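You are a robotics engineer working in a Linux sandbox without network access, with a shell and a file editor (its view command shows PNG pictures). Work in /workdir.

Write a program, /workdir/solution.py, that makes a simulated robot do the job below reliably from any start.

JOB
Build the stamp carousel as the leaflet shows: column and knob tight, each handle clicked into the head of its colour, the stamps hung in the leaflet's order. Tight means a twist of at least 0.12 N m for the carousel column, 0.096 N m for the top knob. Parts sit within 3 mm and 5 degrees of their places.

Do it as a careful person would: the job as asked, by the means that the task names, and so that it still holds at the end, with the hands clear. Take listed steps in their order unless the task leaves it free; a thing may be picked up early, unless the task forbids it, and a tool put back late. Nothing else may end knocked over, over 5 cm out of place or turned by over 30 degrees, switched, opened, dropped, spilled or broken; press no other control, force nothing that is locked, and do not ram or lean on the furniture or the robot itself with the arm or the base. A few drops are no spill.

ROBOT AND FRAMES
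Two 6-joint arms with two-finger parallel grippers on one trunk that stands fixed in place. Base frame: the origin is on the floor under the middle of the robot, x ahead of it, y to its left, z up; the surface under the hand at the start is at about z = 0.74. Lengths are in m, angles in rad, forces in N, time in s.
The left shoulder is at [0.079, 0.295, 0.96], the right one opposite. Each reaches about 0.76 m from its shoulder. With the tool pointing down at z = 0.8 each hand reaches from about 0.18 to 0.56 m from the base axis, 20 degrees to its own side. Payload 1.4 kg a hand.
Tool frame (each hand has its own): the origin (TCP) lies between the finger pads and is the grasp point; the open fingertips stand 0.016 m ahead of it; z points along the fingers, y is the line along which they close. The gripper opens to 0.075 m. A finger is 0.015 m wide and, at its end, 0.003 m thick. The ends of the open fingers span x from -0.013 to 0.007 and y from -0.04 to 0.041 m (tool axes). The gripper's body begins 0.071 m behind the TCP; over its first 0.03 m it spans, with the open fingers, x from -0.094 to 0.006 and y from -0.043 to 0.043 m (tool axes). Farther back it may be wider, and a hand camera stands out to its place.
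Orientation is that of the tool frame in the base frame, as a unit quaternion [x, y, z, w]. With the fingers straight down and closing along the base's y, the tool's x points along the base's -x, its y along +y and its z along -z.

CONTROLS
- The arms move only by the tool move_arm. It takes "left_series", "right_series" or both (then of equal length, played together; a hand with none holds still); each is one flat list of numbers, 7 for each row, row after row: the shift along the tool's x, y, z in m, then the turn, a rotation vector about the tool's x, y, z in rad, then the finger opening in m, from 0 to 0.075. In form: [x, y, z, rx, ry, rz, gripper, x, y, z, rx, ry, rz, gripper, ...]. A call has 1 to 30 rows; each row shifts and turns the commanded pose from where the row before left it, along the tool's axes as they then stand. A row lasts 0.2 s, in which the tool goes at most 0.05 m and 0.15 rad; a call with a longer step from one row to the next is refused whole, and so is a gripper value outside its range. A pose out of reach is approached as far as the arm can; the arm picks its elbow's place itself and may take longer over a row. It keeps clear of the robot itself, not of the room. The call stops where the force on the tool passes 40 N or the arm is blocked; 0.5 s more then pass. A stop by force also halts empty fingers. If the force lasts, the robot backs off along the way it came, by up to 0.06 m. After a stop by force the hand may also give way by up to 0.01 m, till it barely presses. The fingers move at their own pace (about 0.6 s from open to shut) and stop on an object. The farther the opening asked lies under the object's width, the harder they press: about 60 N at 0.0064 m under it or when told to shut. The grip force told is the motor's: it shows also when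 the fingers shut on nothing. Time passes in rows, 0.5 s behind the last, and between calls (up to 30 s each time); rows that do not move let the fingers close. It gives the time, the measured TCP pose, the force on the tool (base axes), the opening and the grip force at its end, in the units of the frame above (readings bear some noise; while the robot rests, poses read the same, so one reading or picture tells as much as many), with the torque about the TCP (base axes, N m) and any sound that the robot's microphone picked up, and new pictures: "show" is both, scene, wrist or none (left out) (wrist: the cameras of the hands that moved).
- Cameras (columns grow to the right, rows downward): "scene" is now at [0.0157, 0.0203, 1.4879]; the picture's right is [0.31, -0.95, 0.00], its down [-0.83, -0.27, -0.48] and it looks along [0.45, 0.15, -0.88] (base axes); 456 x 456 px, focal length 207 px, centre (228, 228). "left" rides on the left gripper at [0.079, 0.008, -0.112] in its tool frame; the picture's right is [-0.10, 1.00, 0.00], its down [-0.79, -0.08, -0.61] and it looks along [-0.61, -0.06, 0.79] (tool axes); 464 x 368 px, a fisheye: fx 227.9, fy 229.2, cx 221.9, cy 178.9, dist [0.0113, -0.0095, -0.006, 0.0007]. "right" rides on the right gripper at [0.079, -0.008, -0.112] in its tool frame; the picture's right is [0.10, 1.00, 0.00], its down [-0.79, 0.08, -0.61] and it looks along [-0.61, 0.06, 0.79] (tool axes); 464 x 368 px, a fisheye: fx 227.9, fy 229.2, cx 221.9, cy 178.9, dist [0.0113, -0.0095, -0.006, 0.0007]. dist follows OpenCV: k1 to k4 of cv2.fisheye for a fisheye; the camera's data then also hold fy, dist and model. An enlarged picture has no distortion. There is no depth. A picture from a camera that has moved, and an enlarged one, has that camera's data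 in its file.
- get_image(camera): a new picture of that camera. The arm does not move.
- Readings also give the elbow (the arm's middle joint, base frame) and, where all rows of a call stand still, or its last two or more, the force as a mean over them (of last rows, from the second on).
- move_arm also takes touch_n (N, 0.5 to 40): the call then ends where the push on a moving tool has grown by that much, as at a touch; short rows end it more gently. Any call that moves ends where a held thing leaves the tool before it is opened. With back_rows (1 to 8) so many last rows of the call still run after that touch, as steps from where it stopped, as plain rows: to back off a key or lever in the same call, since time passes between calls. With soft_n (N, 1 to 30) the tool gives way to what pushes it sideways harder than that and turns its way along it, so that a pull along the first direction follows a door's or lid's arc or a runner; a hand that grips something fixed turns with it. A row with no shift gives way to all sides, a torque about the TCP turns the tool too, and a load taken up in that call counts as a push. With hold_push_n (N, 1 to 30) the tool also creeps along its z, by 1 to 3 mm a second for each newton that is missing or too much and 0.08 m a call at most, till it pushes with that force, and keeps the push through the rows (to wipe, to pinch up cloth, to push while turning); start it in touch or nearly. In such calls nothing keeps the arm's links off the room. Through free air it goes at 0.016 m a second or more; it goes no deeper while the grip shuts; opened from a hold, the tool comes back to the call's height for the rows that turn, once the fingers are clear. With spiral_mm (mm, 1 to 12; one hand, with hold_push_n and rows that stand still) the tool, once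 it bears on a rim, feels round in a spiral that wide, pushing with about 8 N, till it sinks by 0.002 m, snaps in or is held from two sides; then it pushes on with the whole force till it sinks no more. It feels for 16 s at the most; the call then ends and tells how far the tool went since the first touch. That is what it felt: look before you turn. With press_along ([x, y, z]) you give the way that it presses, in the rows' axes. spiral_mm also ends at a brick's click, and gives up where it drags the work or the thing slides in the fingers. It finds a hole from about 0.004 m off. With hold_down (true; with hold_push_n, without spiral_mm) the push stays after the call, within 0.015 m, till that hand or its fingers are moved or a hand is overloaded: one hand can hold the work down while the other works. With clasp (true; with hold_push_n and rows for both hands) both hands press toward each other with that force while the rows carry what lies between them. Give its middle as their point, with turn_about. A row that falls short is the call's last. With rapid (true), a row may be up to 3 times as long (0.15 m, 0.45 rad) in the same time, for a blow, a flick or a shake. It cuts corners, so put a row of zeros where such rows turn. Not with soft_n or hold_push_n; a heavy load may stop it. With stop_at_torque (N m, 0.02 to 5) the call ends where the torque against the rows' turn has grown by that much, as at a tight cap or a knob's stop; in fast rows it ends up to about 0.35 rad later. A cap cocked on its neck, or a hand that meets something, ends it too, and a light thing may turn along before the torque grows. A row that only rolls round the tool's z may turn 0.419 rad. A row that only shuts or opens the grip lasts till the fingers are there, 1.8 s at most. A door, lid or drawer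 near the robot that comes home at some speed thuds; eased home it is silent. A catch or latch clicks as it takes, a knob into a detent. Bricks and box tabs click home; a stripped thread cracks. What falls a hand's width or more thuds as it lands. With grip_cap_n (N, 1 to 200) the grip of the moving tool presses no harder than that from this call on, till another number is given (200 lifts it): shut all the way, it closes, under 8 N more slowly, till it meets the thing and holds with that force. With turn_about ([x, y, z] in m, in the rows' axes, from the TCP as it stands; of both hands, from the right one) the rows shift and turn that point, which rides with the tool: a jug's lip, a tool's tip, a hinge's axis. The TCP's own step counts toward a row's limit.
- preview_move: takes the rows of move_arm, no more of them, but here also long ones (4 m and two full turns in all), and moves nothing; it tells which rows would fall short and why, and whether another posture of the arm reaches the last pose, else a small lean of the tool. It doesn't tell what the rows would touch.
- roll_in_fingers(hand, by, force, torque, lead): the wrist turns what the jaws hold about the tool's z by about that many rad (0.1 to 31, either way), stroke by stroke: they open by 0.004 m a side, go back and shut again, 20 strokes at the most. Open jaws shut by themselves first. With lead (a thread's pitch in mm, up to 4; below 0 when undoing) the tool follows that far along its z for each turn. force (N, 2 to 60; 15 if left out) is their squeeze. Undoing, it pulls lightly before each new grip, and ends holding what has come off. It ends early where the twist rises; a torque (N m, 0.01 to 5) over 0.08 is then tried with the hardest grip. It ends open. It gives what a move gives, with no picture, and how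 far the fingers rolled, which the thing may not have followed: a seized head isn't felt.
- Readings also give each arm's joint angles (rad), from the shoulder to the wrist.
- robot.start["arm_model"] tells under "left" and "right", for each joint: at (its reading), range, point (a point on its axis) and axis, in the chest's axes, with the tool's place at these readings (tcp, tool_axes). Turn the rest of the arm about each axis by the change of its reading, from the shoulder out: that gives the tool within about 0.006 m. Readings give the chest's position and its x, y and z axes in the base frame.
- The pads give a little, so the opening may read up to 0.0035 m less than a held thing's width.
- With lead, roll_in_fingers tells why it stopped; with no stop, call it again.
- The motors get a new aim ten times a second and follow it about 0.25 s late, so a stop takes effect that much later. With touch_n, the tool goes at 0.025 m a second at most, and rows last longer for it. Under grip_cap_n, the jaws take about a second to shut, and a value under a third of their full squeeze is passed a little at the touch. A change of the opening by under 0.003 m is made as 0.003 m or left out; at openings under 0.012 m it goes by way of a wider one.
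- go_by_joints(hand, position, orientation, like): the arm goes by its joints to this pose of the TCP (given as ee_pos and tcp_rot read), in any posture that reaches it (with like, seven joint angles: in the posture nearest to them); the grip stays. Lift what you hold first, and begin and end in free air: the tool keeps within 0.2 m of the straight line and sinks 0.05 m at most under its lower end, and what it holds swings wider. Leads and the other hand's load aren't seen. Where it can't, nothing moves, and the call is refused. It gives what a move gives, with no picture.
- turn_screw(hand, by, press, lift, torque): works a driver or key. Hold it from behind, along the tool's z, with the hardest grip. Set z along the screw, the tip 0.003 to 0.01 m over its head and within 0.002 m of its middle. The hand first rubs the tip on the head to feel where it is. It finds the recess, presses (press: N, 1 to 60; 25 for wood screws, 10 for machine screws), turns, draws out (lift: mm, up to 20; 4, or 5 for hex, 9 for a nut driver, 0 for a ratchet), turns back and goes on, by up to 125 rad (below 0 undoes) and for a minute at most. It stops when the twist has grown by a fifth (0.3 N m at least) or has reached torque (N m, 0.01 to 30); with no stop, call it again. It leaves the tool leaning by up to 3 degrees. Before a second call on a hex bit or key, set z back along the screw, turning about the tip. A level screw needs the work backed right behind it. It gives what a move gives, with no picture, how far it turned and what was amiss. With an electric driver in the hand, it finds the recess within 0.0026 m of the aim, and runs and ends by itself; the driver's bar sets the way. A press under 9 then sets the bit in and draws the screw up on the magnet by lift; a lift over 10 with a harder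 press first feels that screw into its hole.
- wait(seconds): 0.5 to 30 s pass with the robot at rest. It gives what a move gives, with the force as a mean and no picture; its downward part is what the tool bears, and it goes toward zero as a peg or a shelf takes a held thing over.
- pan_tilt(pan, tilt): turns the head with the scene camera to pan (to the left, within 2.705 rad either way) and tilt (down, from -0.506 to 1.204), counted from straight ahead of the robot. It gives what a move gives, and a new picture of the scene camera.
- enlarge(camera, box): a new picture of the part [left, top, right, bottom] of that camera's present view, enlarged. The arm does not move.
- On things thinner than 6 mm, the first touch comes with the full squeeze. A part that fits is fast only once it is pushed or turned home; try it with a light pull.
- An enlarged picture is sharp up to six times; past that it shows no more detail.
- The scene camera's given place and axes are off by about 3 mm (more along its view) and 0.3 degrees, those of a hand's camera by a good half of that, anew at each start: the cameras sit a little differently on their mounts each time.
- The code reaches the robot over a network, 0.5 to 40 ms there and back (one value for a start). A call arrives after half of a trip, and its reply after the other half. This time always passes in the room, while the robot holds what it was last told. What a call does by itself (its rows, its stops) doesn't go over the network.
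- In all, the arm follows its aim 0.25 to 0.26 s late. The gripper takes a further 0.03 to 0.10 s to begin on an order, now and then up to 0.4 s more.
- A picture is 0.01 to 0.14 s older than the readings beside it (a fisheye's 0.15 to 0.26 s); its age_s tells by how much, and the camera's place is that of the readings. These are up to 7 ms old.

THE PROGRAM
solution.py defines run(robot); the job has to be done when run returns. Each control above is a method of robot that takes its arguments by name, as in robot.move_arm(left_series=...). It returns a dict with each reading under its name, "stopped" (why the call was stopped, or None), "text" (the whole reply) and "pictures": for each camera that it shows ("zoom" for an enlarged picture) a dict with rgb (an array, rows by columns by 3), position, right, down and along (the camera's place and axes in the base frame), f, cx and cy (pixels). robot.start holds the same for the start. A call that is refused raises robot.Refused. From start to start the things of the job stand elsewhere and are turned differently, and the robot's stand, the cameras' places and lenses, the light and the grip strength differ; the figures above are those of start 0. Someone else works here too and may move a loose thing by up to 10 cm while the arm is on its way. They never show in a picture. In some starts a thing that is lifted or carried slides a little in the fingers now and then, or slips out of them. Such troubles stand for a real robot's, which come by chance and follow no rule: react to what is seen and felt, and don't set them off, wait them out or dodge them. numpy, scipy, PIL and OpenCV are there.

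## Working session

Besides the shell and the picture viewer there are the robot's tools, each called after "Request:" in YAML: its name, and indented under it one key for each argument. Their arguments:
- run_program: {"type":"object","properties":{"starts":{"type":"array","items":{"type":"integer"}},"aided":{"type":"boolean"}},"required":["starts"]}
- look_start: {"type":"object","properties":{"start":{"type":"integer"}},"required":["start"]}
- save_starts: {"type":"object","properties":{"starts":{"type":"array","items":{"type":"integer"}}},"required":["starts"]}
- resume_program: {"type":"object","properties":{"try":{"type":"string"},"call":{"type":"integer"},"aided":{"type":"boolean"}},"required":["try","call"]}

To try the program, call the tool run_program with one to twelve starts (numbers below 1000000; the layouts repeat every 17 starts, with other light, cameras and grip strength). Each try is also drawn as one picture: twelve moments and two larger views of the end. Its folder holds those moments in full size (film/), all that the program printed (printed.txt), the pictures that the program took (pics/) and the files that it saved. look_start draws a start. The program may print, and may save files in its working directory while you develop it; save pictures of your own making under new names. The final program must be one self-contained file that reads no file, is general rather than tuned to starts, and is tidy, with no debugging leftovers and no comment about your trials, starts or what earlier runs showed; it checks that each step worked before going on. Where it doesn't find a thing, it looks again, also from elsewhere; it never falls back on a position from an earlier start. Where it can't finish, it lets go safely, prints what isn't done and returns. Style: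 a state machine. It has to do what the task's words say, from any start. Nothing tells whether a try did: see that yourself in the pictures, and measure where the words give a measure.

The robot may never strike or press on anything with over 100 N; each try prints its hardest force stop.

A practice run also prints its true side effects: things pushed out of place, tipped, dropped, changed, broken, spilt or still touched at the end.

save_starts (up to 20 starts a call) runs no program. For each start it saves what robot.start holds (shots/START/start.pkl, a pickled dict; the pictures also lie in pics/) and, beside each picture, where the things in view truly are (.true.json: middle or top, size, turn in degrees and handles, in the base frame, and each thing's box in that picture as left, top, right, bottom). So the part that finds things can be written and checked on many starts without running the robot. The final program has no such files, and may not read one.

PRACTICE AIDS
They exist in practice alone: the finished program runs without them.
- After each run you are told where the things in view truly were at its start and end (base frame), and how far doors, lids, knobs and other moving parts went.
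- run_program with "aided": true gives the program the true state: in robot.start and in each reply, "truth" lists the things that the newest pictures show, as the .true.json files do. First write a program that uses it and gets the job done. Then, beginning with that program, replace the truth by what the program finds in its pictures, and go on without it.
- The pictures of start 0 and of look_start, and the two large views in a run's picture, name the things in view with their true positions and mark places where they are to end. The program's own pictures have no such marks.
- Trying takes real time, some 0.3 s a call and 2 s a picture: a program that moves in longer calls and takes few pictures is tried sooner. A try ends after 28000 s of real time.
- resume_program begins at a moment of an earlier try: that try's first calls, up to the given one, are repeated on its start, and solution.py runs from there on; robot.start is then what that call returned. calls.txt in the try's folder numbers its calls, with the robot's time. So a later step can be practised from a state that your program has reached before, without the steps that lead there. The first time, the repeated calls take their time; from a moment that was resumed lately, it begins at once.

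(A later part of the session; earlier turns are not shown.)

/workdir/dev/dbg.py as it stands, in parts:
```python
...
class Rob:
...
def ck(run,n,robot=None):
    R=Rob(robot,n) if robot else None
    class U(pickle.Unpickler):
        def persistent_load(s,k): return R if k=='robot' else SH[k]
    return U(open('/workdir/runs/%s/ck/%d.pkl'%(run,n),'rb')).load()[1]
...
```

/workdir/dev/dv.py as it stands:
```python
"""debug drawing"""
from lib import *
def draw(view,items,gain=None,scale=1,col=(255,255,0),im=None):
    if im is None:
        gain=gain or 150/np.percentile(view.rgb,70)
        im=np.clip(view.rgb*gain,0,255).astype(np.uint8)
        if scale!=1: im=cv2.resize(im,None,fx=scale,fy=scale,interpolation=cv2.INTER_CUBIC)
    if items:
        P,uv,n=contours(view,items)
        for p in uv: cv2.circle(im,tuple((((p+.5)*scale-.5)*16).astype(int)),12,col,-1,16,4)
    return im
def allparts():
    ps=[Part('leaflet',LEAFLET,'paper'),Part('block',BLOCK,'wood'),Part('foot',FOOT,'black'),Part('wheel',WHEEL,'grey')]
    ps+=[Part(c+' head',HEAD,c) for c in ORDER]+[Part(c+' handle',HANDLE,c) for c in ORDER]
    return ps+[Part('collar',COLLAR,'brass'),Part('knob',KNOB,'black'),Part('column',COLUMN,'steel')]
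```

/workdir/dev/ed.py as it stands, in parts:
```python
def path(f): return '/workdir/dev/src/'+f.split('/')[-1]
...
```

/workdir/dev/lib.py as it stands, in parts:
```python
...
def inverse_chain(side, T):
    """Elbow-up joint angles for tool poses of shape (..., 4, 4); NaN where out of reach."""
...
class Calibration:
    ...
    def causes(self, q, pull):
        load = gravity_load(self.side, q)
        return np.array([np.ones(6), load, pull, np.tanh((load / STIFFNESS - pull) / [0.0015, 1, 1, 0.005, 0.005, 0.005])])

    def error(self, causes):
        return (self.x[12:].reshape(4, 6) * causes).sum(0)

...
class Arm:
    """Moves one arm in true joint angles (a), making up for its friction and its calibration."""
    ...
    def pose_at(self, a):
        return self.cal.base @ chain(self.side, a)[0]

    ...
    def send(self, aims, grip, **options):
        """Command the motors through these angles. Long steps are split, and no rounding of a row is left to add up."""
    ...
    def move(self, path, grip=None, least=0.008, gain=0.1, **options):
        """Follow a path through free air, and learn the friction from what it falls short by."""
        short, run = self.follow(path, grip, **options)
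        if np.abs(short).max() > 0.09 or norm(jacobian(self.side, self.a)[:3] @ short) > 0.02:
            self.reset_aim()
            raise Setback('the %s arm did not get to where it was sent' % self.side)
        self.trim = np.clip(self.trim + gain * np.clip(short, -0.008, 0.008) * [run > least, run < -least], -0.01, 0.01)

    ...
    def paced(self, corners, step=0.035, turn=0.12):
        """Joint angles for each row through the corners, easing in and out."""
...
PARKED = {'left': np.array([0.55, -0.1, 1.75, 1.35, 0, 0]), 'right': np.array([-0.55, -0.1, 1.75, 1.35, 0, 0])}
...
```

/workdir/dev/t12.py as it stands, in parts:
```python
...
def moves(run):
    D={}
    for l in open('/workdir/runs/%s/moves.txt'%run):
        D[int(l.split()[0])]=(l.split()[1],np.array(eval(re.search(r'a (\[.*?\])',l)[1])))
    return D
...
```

View /workdir/tmp/m.png

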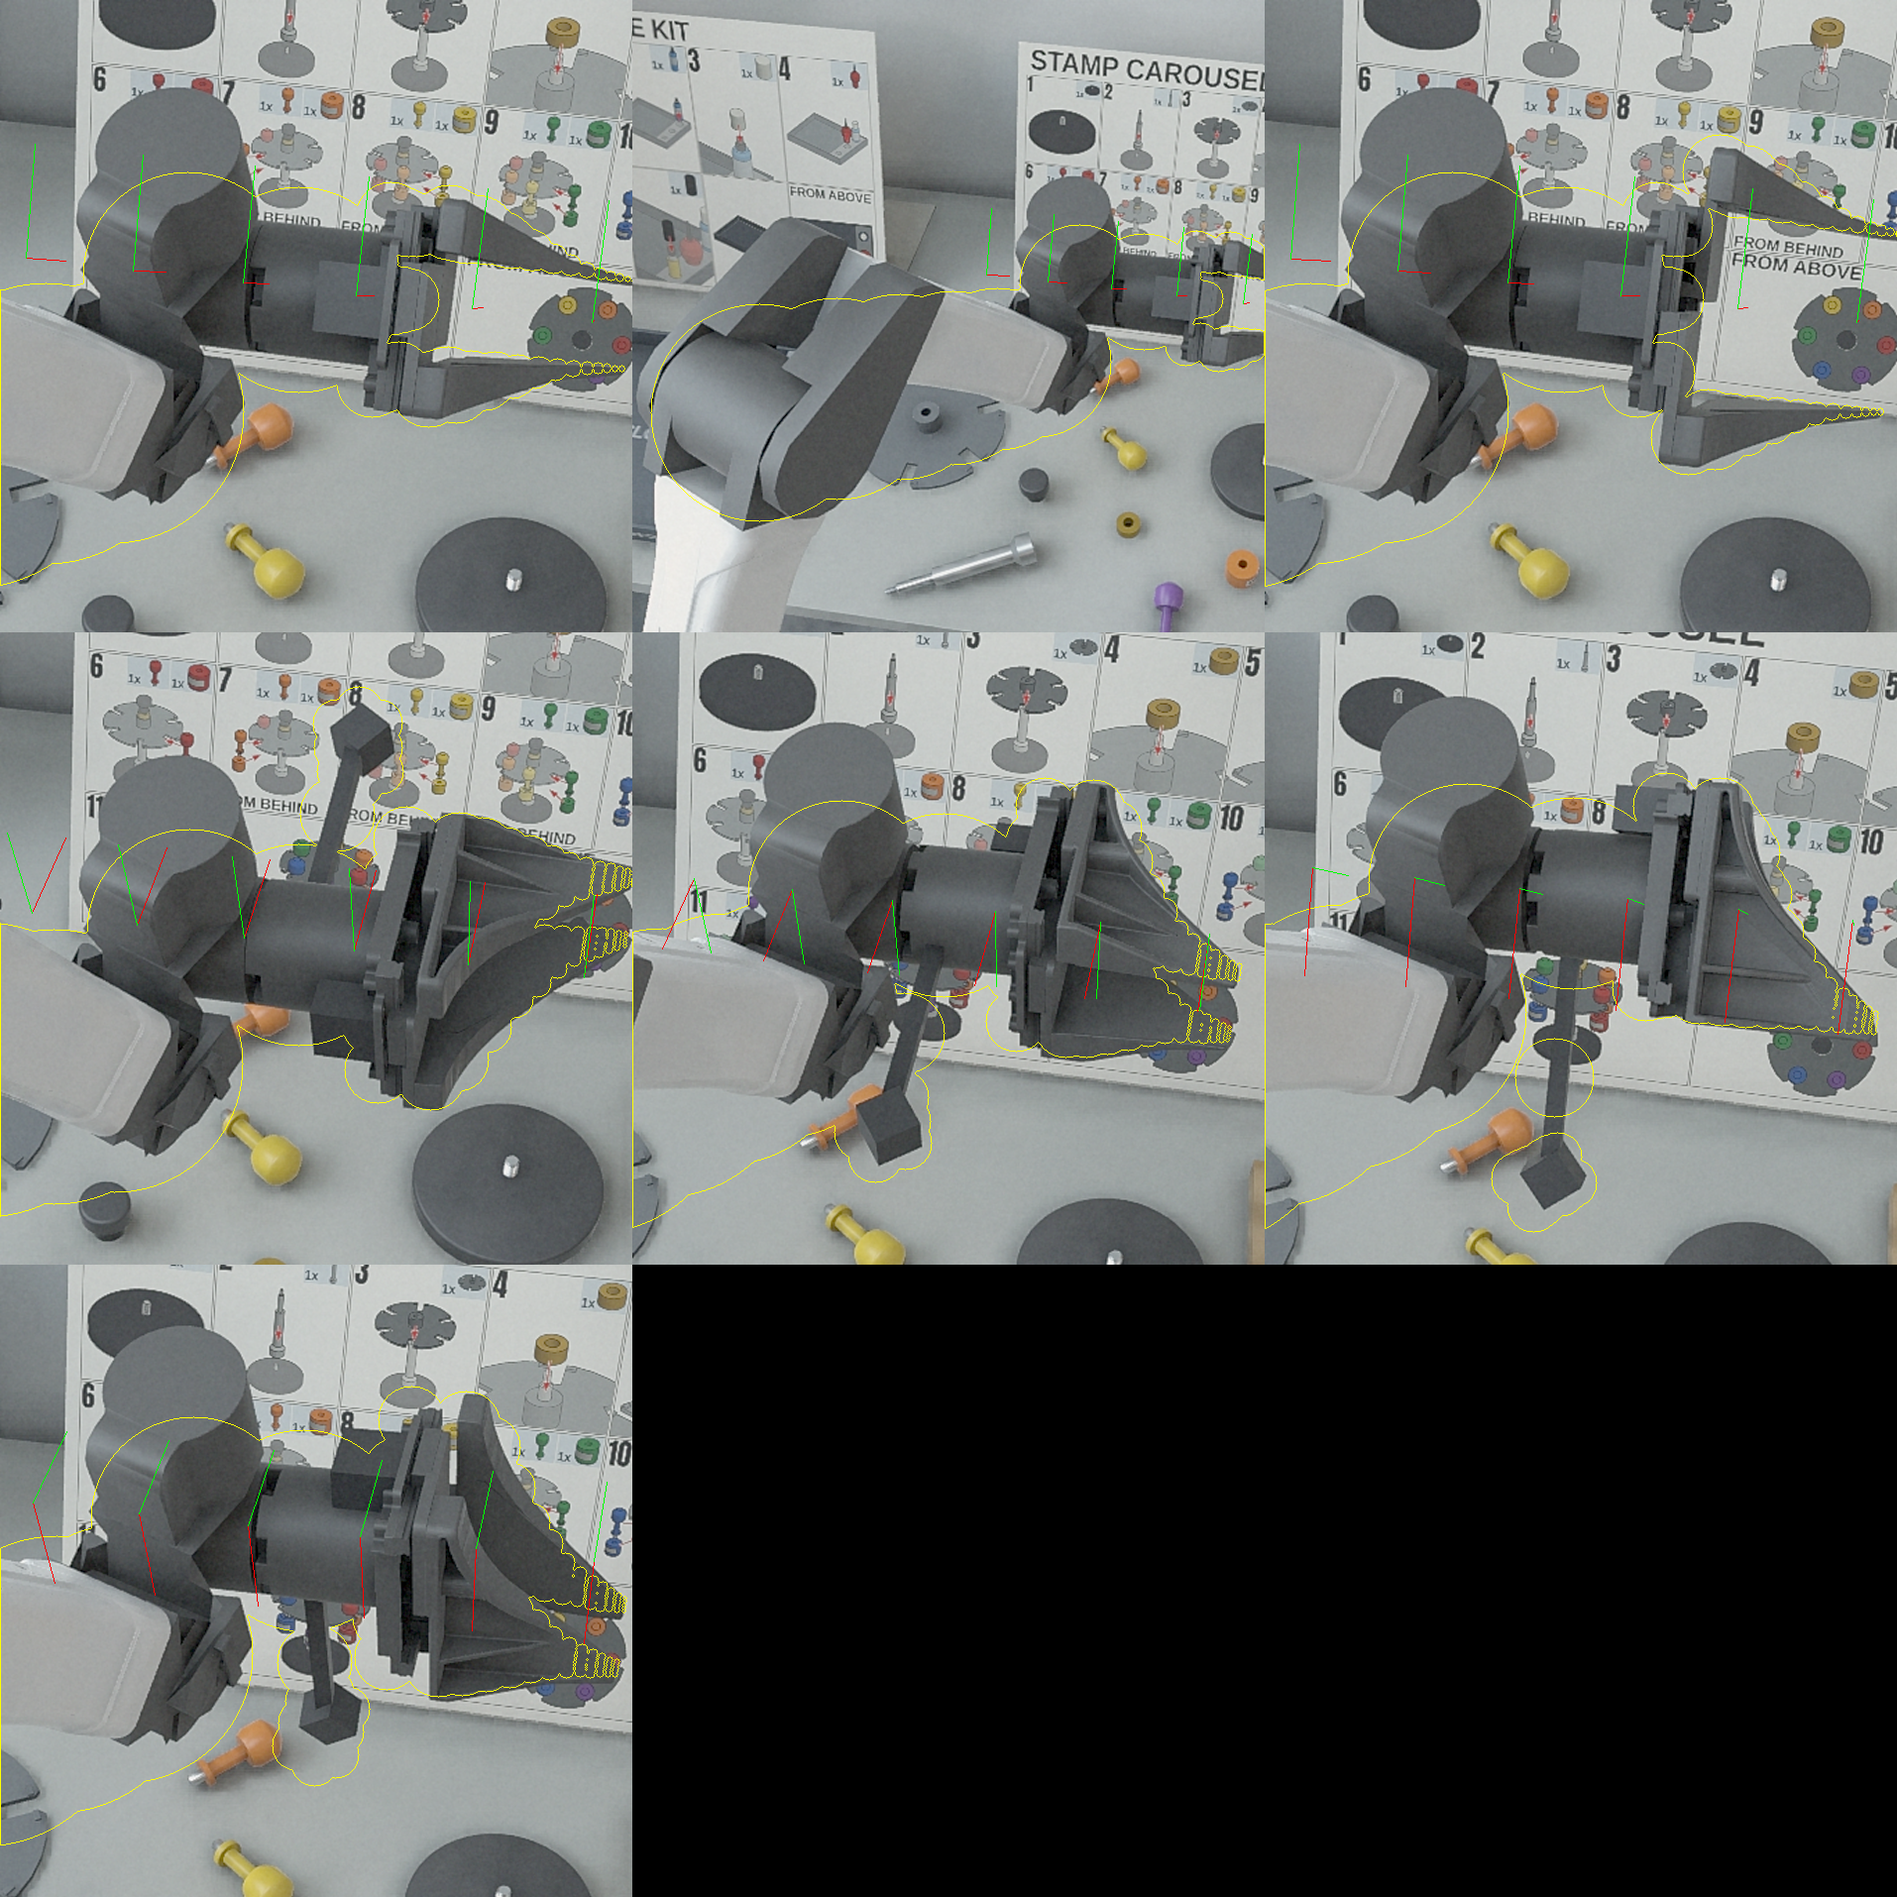

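```bash
cd /workdir/dev; python3 - <<'EOF'
import glob,re,numpy as np
np.set_printoptions(precision=2,suppress=True,linewidth=200)
R=[]
for f in glob.glob('/workdir/runs/05[02]_*/moves.txt')+glob.glob('/workdir/runs/04[5-9]_*/moves.txt'):
    for l in open(f):
        m=re.findall(r'\[(.*?)\]',l)
        a=eval('['+m[0]+']');s=[float(x) for x in m[1].split()]
        R.append((f.split('/')[-2],l.split()[0],l.split()[1],np.array(a),np.array(s),len(m)>3))
A=np.array([r[3] for r in R]);print(len(A),A.min(0),A.max(0))
for r in R:
    if r[3][3]>1.39: print(*r[:5])
print('big shortfalls')
for r in R:
    if not r[5] and np.abs(r[4]).max()>28 and abs(r[4][5])<28: print(*r[:5])
EOF
```

```text
9280 [-1.2  -0.42  0.53 -0.55 -1.01 -1.91] [1.22 1.47 2.63 1.51 1.06 1.94]
052_start46 32 l [-0.78  0.79  1.3   1.41  0.44  0.03] [ 1.2 11.   7.8 -5.   4.   5.4]
052_start46 1103 l [ 0.14  0.67  1.07  1.41  0.   -1.29] [-1.1  4.7 -9.   3.1  2.8 -2.3]
052_start46 1118 l [ 0.14  0.67  1.07  1.41  0.   -1.29] [-3.8  0.6 -0.8  2.9  4.3 -1.3]
052_start46 1133 l [ 0.14  0.67  1.08  1.41  0.   -1.29] [ -1.9   6.5 -12.4   3.3   1.7  -0.2]
052_start46 1148 l [ 0.14  0.67  1.07  1.41  0.   -1.29] [-0.8  6.2 -7.2  4.3  4.6  2. ]
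052_start46 1163 l [ 0.14  0.67  1.07  1.41  0.01 -1.29] [-2.1  2.3 -2.3  1.1  1.3 -2. ]
052_start46 1178 l [ 0.13  0.68  1.06  1.41  0.01 -1.29] [ 1.7 -3.7  1.5  2.5  1.   0.4]
050_start21 457 l [-0.12  0.53  1.23  1.4  -0.01  1.14] [ 0.7  0.7 -0.9  0.4 -2.6  3.8]
050_start22 34 l [-0.8   0.8   1.33  1.4   0.43  0.05] [-2.3 -3.5  8.3 -7.   5.9 -0.8]
052_start45 35 l [-0.78  0.8   1.32  1.4   0.43  0.03] [-0.2 -1.7  0.2  0.2  4.3 -1.7]
052_start35 21 r [ 0.84  0.71  1.42  1.4  -0.42 -0.09] [1.1 1.6 2.  1.5 4.3 0.3]
052_start35 991 l [-0.53  1.14  0.92  1.42 -0.24  0.58] [-1.1  2.8  2.6  0.7 -1.3  2.6]
052_start34 531 l [-0.43  0.73  0.92  1.51 -0.02  0.27] [ -5.1 -13.7  23.2 -13.5  10.6   1.6]
052_start34 540 l [-0.33  0.69  1.03  1.44 -0.01 -1.1 ] [ -5.5 -11.2  14.4  -6.3   2.8  -1.6]
052_start34 548 r [ 0.44  0.69  0.98  1.47  0.01 -0.27] [ -5.1   6.1 -14.1  13.9  -5.7  -0.2]
052_start34 556 r [0.33 0.66 1.05 1.43 0.01 1.11] [ 1.9  0.6  1.5 -0.1  0.6  0.2]
052_start34 575 l [-0.43  0.73  0.91  1.51 -0.02  0.27] [ -5.5 -13.8  27.3 -16.9  11.7   6.3]
052_start34 584 l [-0.33  0.69  1.03  1.44 -0.01 -1.1 ] [-3.7 -9.2 12.4 -6.3  3.2  0.3]
052_start34 592 r [ 0.43  0.7   0.95  1.5   0.01 -0.26] [ 0.7 -4.2  9.9 -7.7 -2.2 -4.6]
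052_start34 600 r [0.33 0.66 1.06 1.43 0.01 1.11] [ 0.2  5.1 -7.5  6.1  0.5  2. ]
052_start34 619 l [-0.43  0.73  0.92  1.51 -0.02  0.27] [ -2.6  -7.   17.1 -10.6   9.6   7.8]
052_start34 628 l [-0.33  0.69  1.03  1.44 -0.01 -1.1 ] [-3.1 -6.9 10.8 -6.2  4.  -3.3]
052_start34 636 r [ 0.44  0.69  0.97  1.49  0.02 -0.26] [ -4.1   9.3 -10.5   6.   -9.1  -4.7]
052_start34 644 r [0.33 0.66 1.05 1.43 0.   1.11] [-2.6  1.7 -3.   0.5  4.6  2.9]
052_start34 663 l [-0.43  0.72  0.94  1.5  -0.02  0.27] [-4.6 -1.3  6.4 -6.7 10.4  6.2]
052_start34 672 l [-0.33  0.69  1.04  1.43 -0.01 -1.1 ] [-1.  -2.1  5.  -2.1  3.8 -0.4]
052_start34 680 r [ 0.43  0.7   0.96  1.49  0.01 -0.27] [-1.6  1.5 -3.4  4.7 -8.4 -0.3]
052_start34 688 r [ 0.33  0.66  1.06  1.43 -0.    1.11] [-1.8  0.7 -6.8  2.2  6.1  2.4]
052_start34 707 l [-0.43  0.72  0.93  1.5  -0.02  0.27] [-2.7 -1.6 11.  -7.7 11.7  2.1]
052_start34 716 l [-0.33  0.68  1.04  1.43 -0.01 -1.11] [-1.8 -0.6  3.1 -0.6  3.4  1.7]
052_start34 724 r [ 0.44  0.7   0.96  1.49  0.01 -0.27] [-6.3  0.7 -4.9  7.1 -7.2  1.6]
052_start34 732 r [0.33 0.66 1.06 1.43 0.   1.11] [ -2.1   7.1 -11.4   4.4   2.8   2.6]
052_start34 751 l [-0.43  0.73  0.92  1.51 -0.02  0.27] [ -2.6  -7.8  22.5 -13.   10.6   4.5]
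052_start34 760 l [-0.33  0.69  1.04  1.43 -0.01 -1.11] [-2.2 -0.7  1.9  0.6  3.3  2.9]
052_start34 768 r [ 0.43  0.7   0.94  1.5   0.01 -0.26] [-0.  -3.6  7.8 -7.5 -7.8 -6.5]
052_start34 776 r [0.33 0.66 1.06 1.43 0.   1.11] [-1.8  6.2 -9.2  4.1  1.2  2. ]
052_start34 795 l [-0.44  0.72  0.94  1.5  -0.02  0.27] [ 1.8 -2.6  5.9 -3.2 10.   5.8]
052_start34 804 l [-0.33  0.68  1.04  1.43 -0.01 -1.11] [-2.1  3.1 -1.4  2.   5.3  3.1]
052_start34 812 r [ 0.43  0.71  0.94  1.5   0.01 -0.27] [ 1.8 -6.7  9.8 -1.9 -7.7  0.2]
052_start34 820 r [0.33 0.67 1.05 1.43 0.   1.11] [-2.8 -0.4 -0.3 -1.3  2.6  2.3]
052_start36 21 r [ 0.81  0.76  1.35  1.41 -0.43 -0.06] [ 1.2 -2.7  1.3 -2.3 -3.2 -4.3]
052_start39 34 l [-0.81  0.79  1.35  1.4   0.42  0.06] [-3.  -5.2  1.9 -3.5  1.5 -0.3]
052_start39 754 l [ 0.12  0.6   1.14  1.4  -0.   -1.28] [ 1.4  9.3  1.   0.1  6.1 -3. ]
052_start39 759 l [-0.35  0.71  0.98  1.45 -0.01 -1.1 ] [ 4.5  5.1 -2.1  4.6  3.7 -2.3]
052_start39 767 r [0.32 0.69 1.02 1.44 0.01 1.12] [  1.8   8.8 -16.1   6.7  -2.    2.3]
052_start39 786 l [-0.35  0.71  0.98  1.46 -0.01 -1.1 ] [ 8.9  6.7 -0.4  0.9 -0.8 -3.3]
052_start39 791 r [-0.15  0.63  1.13  1.4   0.01  1.31] [ 0.2 -7.9  7.9 -6.7 -5.9 -1.4]
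052_start39 794 r [0.32 0.69 1.02 1.44 0.01 1.12] [-1.8  5.  -9.1  5.7 -4.7 -3.1]
052_start39 808 l [ 0.13  0.61  1.14  1.4  -0.   -1.28] [ 2.5  1.3 13.5 -6.9  1.5 -5. ]
052_start39 813 l [-0.35  0.72  0.96  1.47 -0.01 -1.1 ] [  4.4  -6.3  22.  -10.7   1.6  -1.4]
052_start39 818 r [-0.15  0.62  1.14  1.4   0.01  1.31] [-2.5  1.9 -3.2 -1.1 -4.8  1.3]
052_start39 821 r [0.32 0.69 1.01 1.44 0.01 1.12] [-2.4  6.1 -5.5  4.2 -7.6  5.1]
052_start39 840 l [-0.35  0.71  0.98  1.45 -0.01 -1.1 ] [ 2.6  4.1  0.1  0.2  2.1 -1.9]
052_start39 845 r [-0.16  0.62  1.14  1.4   0.    1.31] [ 1.   1.8 -4.1 -7.8 -4.6 -2.4]
052_start39 848 r [0.32 0.7  1.01 1.45 0.01 1.12] [ 0.9 -1.  -0.7  0.6 -6.2 -0.1]
052_start39 867 l [-0.35  0.71  0.98  1.46 -0.01 -1.09] [ 5.9  2.5  4.8 -2.8  2.  -4. ]
052_start39 872 r [-0.15  0.63  1.13  1.4   0.01  1.31] [-0.9 -3.9  0.8 -3.  -6.3 -0.9]
052_start39 875 r [0.33 0.7  1.01 1.44 0.01 1.11] [-7.4 -2.3 -4.1  3.5 -2.3  7.3]
052_start39 894 l [-0.35  0.72  0.98  1.45 -0.01 -1.1 ] [ 2.1 -5.3  9.7 -1.5  0.3 -1.5]
052_start39 899 r [-0.16  0.62  1.13  1.4   0.01  1.31] [ 2.  -2.8  6.8 -7.  -5.7 -1.2]
052_start39 902 r [0.33 0.69 1.   1.45 0.01 1.12] [-8.2  3.   3.5 -7.7 -2.4  2.5]
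052_start39 921 l [-0.35  0.71  1.    1.44 -0.01 -1.09] [  2.5   7.9 -16.7   9.8   1.3  -5.8]
052_start39 926 r [-0.15  0.62  1.14  1.4   0.    1.31] [ 0.7  3.  -6.  -1.2 -5.  -0.5]
052_start39 929 r [0.32 0.7  1.01 1.45 0.01 1.12] [-2.3 -0.   1.2 -4.9 -6.3 -0.1]
052_start39 948 l [-0.35  0.71  0.98  1.46 -0.   -1.1 ] [ 3.   1.5  4.5 -4.4 -1.9  0.9]
052_start39 953 r [-0.15  0.62  1.14  1.4   0.    1.31] [ 0.9  0.  -5.8 -1.4 -4.   3.3]
052_start39 956 r [0.32 0.69 1.02 1.44 0.01 1.12] [-4.9  4.6 -8.4  3.2 -6.9  5.2]
050_start25 21 r [ 0.8   0.8   1.32  1.42 -0.42 -0.05] [ 1.1  1.3  0.  -6.2  0.4 -2.1]
050_start25 552 l [-0.17  0.49  1.26  1.4   0.01  1.18] [-0.2  2.3  2.1  1.8 -2.8  0.7]
050_start20 21 r [ 0.82  0.73  1.39  1.41 -0.42 -0.06] [ 0.5 -0.7  2.8 -2.7  0.3  1.5]
050_start20 34 l [-0.82  0.77  1.37  1.4   0.42  0.07] [ 1.4 -1.2 -0.4 -0.3  0.4 -2.1]
052_start47 35 l [-0.8   0.77  1.36  1.4   0.43  0.04] [ 2.4 -2.3 -0.7 -0.   1.   3.4]
052_start47 51 l [-0.11  1.04  1.29  1.41 -0.14  0.2 ] [-0.2 -0.8 -3.2  6.   2.8 -1.7]
052_start47 811 r [ 0.31  1.22  0.79  1.46 -0.08  0.21] [-1.6 -6.8 10.4 79.5 -1.8  0.8]
052_start47 823 r [ 0.31  1.22  0.79  1.47 -0.08  0.21] [ -1.3 -10.8  13.4  78.9  -0.2  -1. ]
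052_start47 835 r [ 0.31  1.22  0.8   1.47 -0.08  0.21] [ -2.7 -11.    1.   75.   -2.1   0.1]
052_start47 837 r [ 0.31  1.19  0.93  1.42 -0.09  0.22] [-1.6  1.5 -7.7  9.1  1.2 -1.6]
052_start47 841 r [ 0.3   1.15  0.99  1.4  -0.09  0.22] [-0.6 -6.  16.7 -7.3 -0.8 -0.7]
052_start43 35 l [-0.81  0.79  1.35  1.4   0.42  0.07] [-1.7  4.1 -2.3 -2.2  5.1 -2. ]
052_start42 34 l [-0.8   0.79  1.33  1.4   0.43  0.05] [ 0.3  8.8  2.5 -4.3 -0.3  1.7]
big shortfalls
052_start45 487 l [-0.57  0.53  2.33  0.56  0.48 -0.95] [33.8 29.2  4.3 26.6  6.7 -4.2]
052_start45 488 l [-0.57  0.53  2.33  0.56  0.48 -0.95] [33.7 29.7  2.  29.8  3.8 -1.2]
052_start45 489 l [-0.57  0.53  2.33  0.56  0.48 -0.95] [33.7 28.8  2.2 30.   2.   0.8]
052_start45 490 l [-0.57  0.53  2.33  0.57  0.48 -0.95] [36.4 29.2  0.5 29.8 -0.9  1.4]
052_start45 491 l [-0.57  0.53  2.32  0.57  0.48 -0.95] [35.8 30.   2.2 25.1 -0.2  0.6]
052_start45 492 l [-0.57  0.53  2.32  0.57  0.48 -0.95] [36.3 31.2  1.6 25.8  0.5 -1.8]
052_start45 493 l [-0.57  0.54  2.32  0.58  0.48 -0.94] [38.3 31.3  3.  23.6 -0.  -1.7]
052_start45 494 l [-0.57  0.54  2.31  0.58  0.48 -0.94] [37.6 30.6  5.3 21.   0.3 -1. ]
052_start45 495 l [-0.58  0.55  2.35  0.41  0.49 -1.  ] [79.2 58.6 13.  78.5  2.  -2.2]
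052_start45 521 l [-0.56  0.56  2.36  0.48  0.5  -0.99] [63.2 54.   3.4  8.3 -1.4 -4.7]
052_start45 547 l [-0.56  0.55  2.36  0.48  0.49 -1.  ] [65.1 62.7  3.4  7.9  1.6  1.7]
052_start45 573 l [-0.56  0.55  2.36  0.48  0.5  -1.  ] [63.8 66.4  0.8  6.  -2.8 -0.1]
052_start45 599 l [-0.56  0.55  2.36  0.47  0.49 -1.  ] [66.7 64.3 -0.4 16.3 -1.5  0.4]
052_start45 616 l [-0.54  0.54  2.31  0.59  0.48 -0.95] [20.  36.   7.7  2.1 -0.1  0.7]
052_start45 617 l [-0.54  0.54  2.31  0.6   0.48 -0.94] [19.  38.4  4.   9.8 -0.2  1.8]
052_start45 618 l [-0.54  0.54  2.3   0.6   0.48 -0.93] [20.4 41.6  1.3 11.3 -0.4 -0.8]
052_start45 619 l [-0.54  0.54  2.3   0.6   0.48 -0.95] [18.3 33.3 12.2  0.4  0.4  4.1]
052_start45 620 l [-0.54  0.54  2.3   0.6   0.48 -0.95] [19.  32.9 12.5  0.4  0.1  2.7]
052_start45 621 l [-0.54  0.54  2.31  0.57  0.48 -0.94] [19.1 32.4  4.4 25.1 -1.4 -1.8]
052_start45 622 l [-0.54  0.54  2.31  0.58  0.48 -0.94] [18.4 36.4  3.1 22.7  1.8 -0.2]
052_start45 623 l [-0.54  0.54  2.31  0.59  0.48 -0.94] [20.4 37.   2.9 20.5 -0.4 -1.2]
052_start45 624 l [-0.55  0.54  2.33  0.48  0.5  -0.99] [63.  76.7 13.1 21.8 -3.2  0.3]
052_start45 641 l [-0.55  0.54  2.31  0.59  0.48 -0.94] [33.6 29.5  1.6  5.   0.3 -0.9]
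052_start45 642 l [-0.55  0.54  2.31  0.6   0.48 -0.94] [32.4 29.8  1.1  6.  -0.3 -0.7]
052_start45 643 l [-0.55  0.54  2.31  0.6   0.48 -0.94] [31.6 31.3 -0.   7.2  0.  -2.1]
052_start45 644 l [-0.55  0.54  2.31  0.6   0.48 -0.94] [32.1 30.8 -0.1  6.2 -0.1  0.3]
052_start45 645 l [-0.55  0.54  2.31  0.6   0.48 -0.94] [32.4 31.   0.5  4.9 -0.2  0.4]
052_start45 646 l [-0.55  0.54  2.31  0.6   0.48 -0.94] [31.7 31.5  0.5  4.8 -0.3 -0.4]
052_start45 647 l [-0.55  0.55  2.31  0.61  0.48 -0.94] [30.7 28.2  5.5 -2.5 -0.5 -0.1]
052_start45 648 l [-0.55  0.55  2.31  0.61  0.47 -0.94] [33.7 31.   1.6  1.   2.   3.7]
052_start45 649 l [-0.56  0.55  2.34  0.48  0.5  -0.98] [74.1 70.8  5.1 23.2 -5.1  0.2]
050_start20 794 l [-0.78  0.97  1.    1.01 -0.    0.07] [  4.7  10.6 -28.5  16.4  -1.4   2. ]
052_start47 811 r [ 0.31  1.22  0.79  1.46 -0.08  0.21] [-1.6 -6.8 10.4 79.5 -1.8  0.8]
052_start47 823 r [ 0.31  1.22  0.79  1.47 -0.08  0.21] [ -1.3 -10.8  13.4  78.9  -0.2  -1. ]
052_start47 835 r [ 0.31  1.22  0.8   1.47 -0.08  0.21] [ -2.7 -11.    1.   75.   -2.1   0.1]
052_start47 883 l [-0.51  1.07  0.81  0.94 -0.01 -0.01] [ -3.4 -17.4  36.9 -24.4  -2.3  -1.3]
052_start47 1125 l [-0.97  0.96  1.02  0.85 -0.04 -0.07] [ -4.7 -21.7  30.  -26.1  -2.7   0.5]
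052_start43 940 l [-0.43  1.24  0.53  1.06  0.01  0.09] [ -0.  -32.2  17.8 -18.    2.1  -1.5]
```

```bash
cd /workdir/dev; cat > ../solution.py <<'EOF'
import sys
sys.path.insert(0,'/workdir/dev')
from dbg import *
np.set_printoptions(precision=3)
def run(robot):
    R=Rob(robot)
    for side in ('right','left'):
        arm=Arm(R,side);s=1 if side=='right' else -1
        for q in ([-.3*s,.1,1.5,1.3,0,0],[-.3*s,.1,1.5,1.3,0,1.5],[-.3*s,.1,1.5,1.3,.7,0],[.1*s,.8,.8,1.3,-.08,.21]):
            q=np.array(q);arm.move(arm.paced([q]));out=[]
            for j in (1.42,1.47,1.53):
                q[3]=j;arm.send([q]*3,.05);out.append(arm.q[3])
            print(side,q,np.array(out))
        arm.move(arm.paced([PARKED[side]]))
EOF
```

```text
(no output)
```

Request:
run_program:
  starts: [47]

```text
start 47: the program ran to its end; ended at 69 s after 36 calls; force stops 0; side effects: none; picture: runs/054_start47/film.png
truly, at the start (base frame, m): carousel foot middle [0.487, 0.153, 0.757], turned -94.0 degrees; stamp wheel middle [0.546, 0.343, 0.752], turned -113.0 degrees; brass collar middle [0.342, 0.159, 0.745], turned 30.0 degrees; stamp head middle [0.375, -0.035, 0.752], turned 130.0 degrees; stamp head middle [0.698, -0.196, 0.752], turned -114.0 degrees; stamp head middle [0.592, 0.106, 0.752], turned -159.0 degrees; stamp head middle [0.529, 0.036, 0.752], turned -96.0 degrees; stamp head middle [0.37, 0.023, 0.752], turned -171.0 degrees; stamp head middle [0.348, -0.136, 0.752], turned -47.0 degrees; carousel column middle [0.338, 0.237, 0.749], turned 97.0 degrees; top knob middle [0.614, 0.023, 0.754], turned -52.0 degrees; stamp handle middle [0.517, -0.241, 0.752], turned -86.0 degrees; stamp handle middle [0.452, -0.049, 0.752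], turned 58.0 degrees; stamp handle middle [0.452, 0.043, 0.752], turned 112.0 degrees; stamp handle middle [0.414, -0.226, 0.752], turned -149.0 degrees; stamp handle middle [0.436, -0.151, 0.752], turned 14.0 degrees
truly, at the end (base frame, m): carousel foot middle [0.487, 0.153, 0.757], turned -94.0 degrees; stamp wheel middle [0.546, 0.343, 0.752], turned -113.0 degrees; brass collar middle [0.342, 0.159, 0.745], turned 30.0 degrees; stamp head middle [0.375, -0.035, 0.752], turned 130.0 degrees; stamp head middle [0.698, -0.196, 0.752], turned -114.0 degrees; stamp head middle [0.592, 0.106, 0.752], turned -159.0 degrees; stamp head middle [0.529, 0.036, 0.752], turned -96.0 degrees; stamp head middle [0.37, 0.023, 0.752], turned -171.0 degrees; stamp head middle [0.348, -0.136, 0.752], turned -47.0 degrees; carousel column middle [0.338, 0.237, 0.749], turned 97.0 degrees; top knob middle [0.614, 0.023, 0.754], turned -52.0 degrees; stamp handle middle [0.517, -0.241, 0.752], turned -86.0 degrees; stamp handle middle [0.452, -0.049, 0.752], turned 58.0 degrees; stamp handle middle [0.452, 0.043, 0.752], turned 112.0 degrees; stamp handle middle [0.414, -0.226, 0.752], turned -149.0 degrees; stamp handle middle [0.436, -0.151, 0.752], turned 14.0 degrees
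right [-0.3   0.1   1.5   1.53  0.    0.  ] [1.412 1.465 1.522]
right [-0.3   0.1   1.5   1.53  0.    1.5 ] [1.412 1.461 1.524]
right [-0.3   0.1   1.5   1.53  0.7   0.  ] [1.412 1.46  1.519]
right [ 0.1   0.8   0.8   1.53 -0.08  0.21] [1.412 1.453 1.463]
left [0.3  0.1  1.5  1.53 0.   0.  ] [1.414 1.461 1.525]
left [0.3  0.1  1.5  1.53 0.   1.5 ] [1.407 1.462 1.521]
left [0.3  0.1  1.5  1.53 0.7  0.  ] [1.402 1.456 1.519]
left [-0.1   0.8   0.8   1.53 -0.08  0.21] [1.407 1.462 1.525]
```

```bash
cd /workdir/dev; cat > ../solution.py <<'EOF'
import sys
sys.path.insert(0,'/workdir/dev')
from dbg import *
np.set_printoptions(precision=3)
def run(robot):
    R=Rob(robot)
    for side in ('right','left'):
        arm=Arm(R,side);s=1 if side=='right' else -1
        for q in ([.1,.8,.8,1.2,-.08,.21],[.1,.8,.8,1.2,0,0],[.1,.8,.8,1.2,.08,-.21],[.1,.8,.8,1.2,0,1.2],[.1,.3,1.4,1.2,-.08,.21],[.1,.8,.55,1.2,0,0],[.1,1.2,.6,1.2,0,0]):
            q=np.array(q)*[s,1,1,1,s,s];arm.move(arm.paced([q]));out=[]
            for j in (1.53,):
                q[3]=j;arm.send(arm.paced([q]),.05);out.append(arm.q[3])
            print(side,q,arm.q-q,np.array(arm.reply[side+'_ft_torque']),np.array(arm.reply[side+'_wrist_force']),arm.reply['text'].split('clock')[0][:100])
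        arm.move(arm.paced([PARKED[side]]))
EOF
```

```text
(no output)
```

Request:
run_program:
  starts: [47]

```text
start 47: the program ran to its end; ended at 76 s after 32 calls; force stops 0; side effects: none; picture: runs/055_start47/film.png
truly, at the start (base frame, m): carousel foot middle [0.487, 0.153, 0.757], turned -94.0 degrees; stamp wheel middle [0.546, 0.343, 0.752], turned -113.0 degrees; brass collar middle [0.342, 0.159, 0.745], turned 30.0 degrees; stamp head middle [0.375, -0.035, 0.752], turned 130.0 degrees; stamp head middle [0.698, -0.196, 0.752], turned -114.0 degrees; stamp head middle [0.592, 0.106, 0.752], turned -159.0 degrees; stamp head middle [0.529, 0.036, 0.752], turned -96.0 degrees; stamp head middle [0.37, 0.023, 0.752], turned -171.0 degrees; stamp head middle [0.348, -0.136, 0.752], turned -47.0 degrees; carousel column middle [0.338, 0.237, 0.749], turned 97.0 degrees; top knob middle [0.614, 0.023, 0.754], turned -52.0 degrees; stamp handle middle [0.517, -0.241, 0.752], turned -86.0 degrees; stamp handle middle [0.452, -0.049, 0.752], turned 58.0 degrees; stamp handle middle [0.452, 0.043, 0.752], turned 112.0 degrees; stamp handle middle [0.414, -0.226, 0.752], turned -149.0 degrees; stamp handle middle [0.436, -0.151, 0.752], turned 14.0 degrees
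truly, at the end (base frame, m): carousel foot middle [0.487, 0.153, 0.757], turned -94.0 degrees; stamp wheel middle [0.546, 0.343, 0.752], turned -113.0 degrees; brass collar middle [0.342, 0.159, 0.745], turned 30.0 degrees; stamp head middle [0.375, -0.035, 0.752], turned 130.0 degrees; stamp head middle [0.698, -0.196, 0.752], turned -114.0 degrees; stamp head middle [0.592, 0.106, 0.752], turned -159.0 degrees; stamp head middle [0.529, 0.036, 0.752], turned -96.0 degrees; stamp head middle [0.37, 0.023, 0.752], turned -171.0 degrees; stamp head middle [0.348, -0.136, 0.752], turned -47.0 degrees; carousel column middle [0.338, 0.237, 0.749], turned 97.0 degrees; top knob middle [0.614, 0.023, 0.754], turned -52.0 degrees; stamp handle middle [0.517, -0.241, 0.752], turned -86.0 degrees; stamp handle middle [0.452, -0.049, 0.752], turned 58.0 degrees; stamp handle middle [0.452, 0.043, 0.752], turned 112.0 degrees; stamp handle middle [0.414, -0.226, 0.752], turned -149.0 degrees; stamp handle middle [0.436, -0.151, 0.752], turned 14.0 degrees
right [ 0.1   0.8   0.8   1.53 -0.08  0.21] [-0.001  0.009 -0.005 -0.066 -0.003 -0.001] [ 0.04 -0.43  0.01] [ 3.5  0.6 -1.5] 
right [0.1  0.8  0.8  1.53 0.   0.  ] [ 0.001 -0.002  0.005 -0.065 -0.002  0.003] [ 0.04 -0.4   0.01] [ 2.4 -0.9 -0.7] 
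right [ 0.1   0.8   0.8   1.53  0.08 -0.21] [-0.     0.01  -0.009 -0.067  0.002  0.001] [ 0.05 -0.55 -0.03] [-4.1 -0.2 -4.2] 
right [0.1  0.8  0.8  1.53 0.   1.2 ] [ 0.001 -0.006  0.005 -0.068 -0.002 -0.002] [ 0.03 -0.52 -0.02] [-8.2 -0.7 -5.1] 
right [ 0.1   0.3   1.4   1.53 -0.08  0.21] [ 0.    -0.001  0.004 -0.019 -0.    -0.   ] [ 0.03 -0.04  0.  ] [1.1 0.2 0.3] 
right [0.1  0.8  0.55 1.53 0.   0.  ] [ 0.001 -0.006  0.025 -0.108 -0.003 -0.002] [ 0.06 -0.72  0.01] [-8.5 -0.8 -7.9] 
right [0.1  1.2  0.6  1.53 0.   0.  ] [ 0.001 -0.009  0.006 -0.133 -0.     0.001] [ 0.14 -0.86  0.01] [-6.2 -0.4 -2.2] 
left [-0.1   0.8   0.8   1.53  0.08 -0.21] [ 0.    -0.001  0.002 -0.019  0.002  0.001] [ 0.05 -0.05 -0.04] [ 0.1 -0.9 -0.3] 
left [-0.1   0.8   0.8   1.53 -0.   -0.  ] [-0.001  0.006 -0.001 -0.015 -0.    -0.003] [-0.02 -0.05 -0.04] [-1.2 -0.3 -1.4] 
left [-0.1   0.8   0.8   1.53 -0.08  0.21] [ 0.     0.004 -0.002 -0.015 -0.004 -0.001] [-0.02 -0.1   0.01] [-1.5  0.2 -2.2] 
left [-0.1   0.8   0.8   1.53 -0.   -1.2 ] [-0.    -0.002  0.005 -0.014  0.     0.001] [-0.03 -0.06 -0.01] [-0.2  0.4 -0.6] 
left [-0.1   0.3   1.4   1.53  0.08 -0.21] [ 0.001 -0.002  0.    -0.02   0.     0.001] [ 0.03 -0.05  0.03] [ 1.  -0.3  0.9] 
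left [-0.1   0.8   0.55  1.53 -0.   -0.  ] [ 0.001  0.014  0.003 -0.009  0.    -0.002] [ 0.03 -0.08 -0.01] [-3.1  0.6 -2.7] 
left [-0.1   1.2   0.6   1.53 -0.   -0.  ] [-0.001  0.005  0.    -0.016 -0.     0.002] [-0.03 -0.04  0.02] [ 2.7 -1.1 -0.4]
```

```bash
cd /workdir/dev; python3 - <<'EOF'
from t12 import *
J=ck('052_start47',812);A=J.arms[1];print(A.cal.x[:6],A.cal.x[12:18])
for q in (A.q,[.1,.809,.795,1.464,-.08,.21],[.1,.3,1.404,1.511,-.08,.21],[.1,.794,.575,1.422,0,0],[.1,1.19,.606,1.397,0,0]):
    q=np.array(q);a=q+A.cal.error(A.cal.causes(q,np.array([0,0,0,.06,0,0])));print(q,a,inverse_chain('right',A.pose_at(a)))
import glob
for run in sorted(glob.glob('/workdir/runs/052_*')):
    run=run.split('/')[-1];n=sorted(int(f.split('/')[-1][:-4]) for f in glob.glob('/workdir/runs/%s/ck/*'%run))[-1];J=ck(run,n)
    M=moves(run)
    for A in J.arms:
        a=np.array([v for s,v in M.values() if s==A.side[0]]);p=inverse_chain(A.side,A.pose_at(a))
        print(run,A.side,A.cal.x[:6],'J3 min a %.2f phys %.2f nan %d; J4 max %.2f %.2f; J6 %.2f'%(a[:,2].min(),np.nanmin(p[:,2]),np.isnan(p[:,2]).sum(),a[:,3].max(),np.nanmax(p[:,3]),np.nanmax(abs(p[:,5]))))
EOF
```

```text
[ 0.016  0.001 -0.006  0.002 -0.019  0.002] [ 0.003 -0.01   0.023  0.048 -0.012  0.001]
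[ 0.307  1.215  0.763  1.43  -0.071  0.208] [ 0.31   1.22   0.785  1.465 -0.082  0.208] [ 0.303  1.356  0.495  1.599 -0.089  0.215]
[ 0.1    0.809  0.795  1.464 -0.08   0.21 ] [ 0.103  0.813  0.817  1.501 -0.091  0.211] [ 0.102  0.91   0.63   1.572 -0.091  0.213]
[ 0.1    0.3    1.404  1.511 -0.08   0.21 ] [ 0.103  0.299  1.426  1.547 -0.091  0.211] [ 0.102  0.343  1.364  1.545 -0.091  0.214]
[0.1   0.794 0.575 1.422 0.    0.   ] [ 0.103  0.798  0.597  1.461 -0.012  0.001] [ 0.102    nan    nan    nan -0.011  0.003]
[0.1   1.19  0.606 1.397 0.    0.   ] [ 0.103  1.196  0.628  1.433 -0.012  0.001] [ 0.103    nan    nan    nan -0.012  0.003]
052_start34 left [ 0.006  0.001 -0.003  0.001 -0.019 -0.001] J3 min a 0.91 phys 0.87 nan 0; J4 max 1.51 1.52; J6 1.78
052_start34 right [ 0.007  0.003 -0.004 -0.003 -0.008  0.   ] J3 min a 0.94 phys 0.89 nan 0; J4 max 1.50 1.51; J6 1.35
052_start35 left [ 0.01  -0.006 -0.005  0.001 -0.013 -0.001] J3 min a 0.67 phys 0.53 nan 0; J4 max 1.42 1.47; J6 1.83
052_start35 right [ 0.018 -0.006 -0.005  0.001 -0.014  0.004] J3 min a 0.66 phys 0.54 nan 5; J4 max 1.40 1.39; J6 1.45
052_start36 left [ 0.006 -0.006 -0.005 -0.005 -0.016 -0.001] J3 min a 0.66 phys 0.47 nan 0; J4 max 1.35 1.37; J6 1.90
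052_start36 right [ 0.001 -0.004 -0.003 -0.003 -0.005 -0.003] J3 min a 0.76 phys 0.76 nan 0; J4 max 1.41 1.39; J6 1.95
052_start39 left [ 0.001  0.005 -0.002  0.001 -0.013  0.002] J3 min a 0.72 phys 0.77 nan 0; J4 max 1.47 1.46; J6 1.83
052_start39 right [-0.     0.006 -0.002 -0.002 -0.011 -0.002] J3 min a 1.00 phys 1.00 nan 0; J4 max 1.45 1.44; J6 1.35
052_start40 left [-0.008 -0.007 -0.002 -0.009 -0.013 -0.001] J3 min a 0.90 phys 0.97 nan 0; J4 max 1.38 1.39; J6 1.87
052_start40 right [ 0.003 -0.001 -0.002 -0.002 -0.011 -0.002] J3 min a 0.72 phys 0.66 nan 0; J4 max 1.38 1.38; J6 1.78
052_start41 left [ 0.016 -0.002 -0.005 -0.004 -0.026 -0.   ] J3 min a 0.77 phys 0.49 nan 0; J4 max 1.37 1.39; J6 1.85
052_start41 right [ 0.001  0.002 -0.002  0.    -0.028  0.001] J3 min a 0.54 phys 0.50 nan 0; J4 max 1.39 1.39; J6 1.56
052_start42 left [-0.002  0.006  0.001  0.002 -0.021 -0.005] J3 min a 0.79 phys 0.84 nan 0; J4 max 1.40 1.39; J6 1.80
052_start42 right [-0.006  0.005 -0.002  0.001 -0.024 -0.004] J3 min a 0.78 phys 0.85 nan 0; J4 max 1.38 1.39; J6 1.70
052_start43 left [ 0.005  0.007 -0.     0.004 -0.011 -0.002] J3 min a 0.53 phys 0.55 nan 0; J4 max 1.40 1.37; J6 1.89
052_start43 right [ 0.021  0.001 -0.005 -0.002 -0.013 -0.004] J3 min a 0.61 phys 0.67 nan 7; J4 max 1.36 1.40; J6 1.35
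052_start44 left [ 0.016 -0.004 -0.004  0.002 -0.01  -0.001] J3 min a 0.66 phys 0.39 nan 0; J4 max 1.37 1.39; J6 1.89
052_start44 right [ 0.018 -0.001 -0.006  0.001 -0.023  0.002] J3 min a 0.82 phys 0.46 nan 0; J4 max 1.39 1.40; J6 1.84
052_start45 left [-0.011 -0.002 -0.002 -0.003 -0.02  -0.003] J3 min a 1.03 phys 1.11 nan 0; J4 max 1.40 1.39; J6 1.86
052_start45 right [ 0.001  0.003 -0.005 -0.    -0.018  0.002] J3 min a 0.84 phys 0.80 nan 0; J4 max 1.39 1.39; J6 1.35
052_start46 left [-0.011  0.001 -0.    -0.005 -0.015 -0.003] J3 min a 0.67 phys 0.84 nan 0; J4 max 1.41 1.39; J6 1.77
052_start46 right [-0.019 -0.008  0.     0.    -0.007  0.001] J3 min a 0.92 phys 1.09 nan 0; J4 max 1.36 1.38; J6 1.45
052_start47 left [-0.004 -0.001 -0.    -0.    -0.017  0.003] J3 min a 0.81 phys 0.84 nan 0; J4 max 1.41 1.40; J6 1.77
052_start47 right [ 0.015  0.001 -0.005  0.004 -0.02   0.001] J3 min a 0.79 phys 0.52 nan 0; J4 max 1.47 1.60; J6 1.75
```

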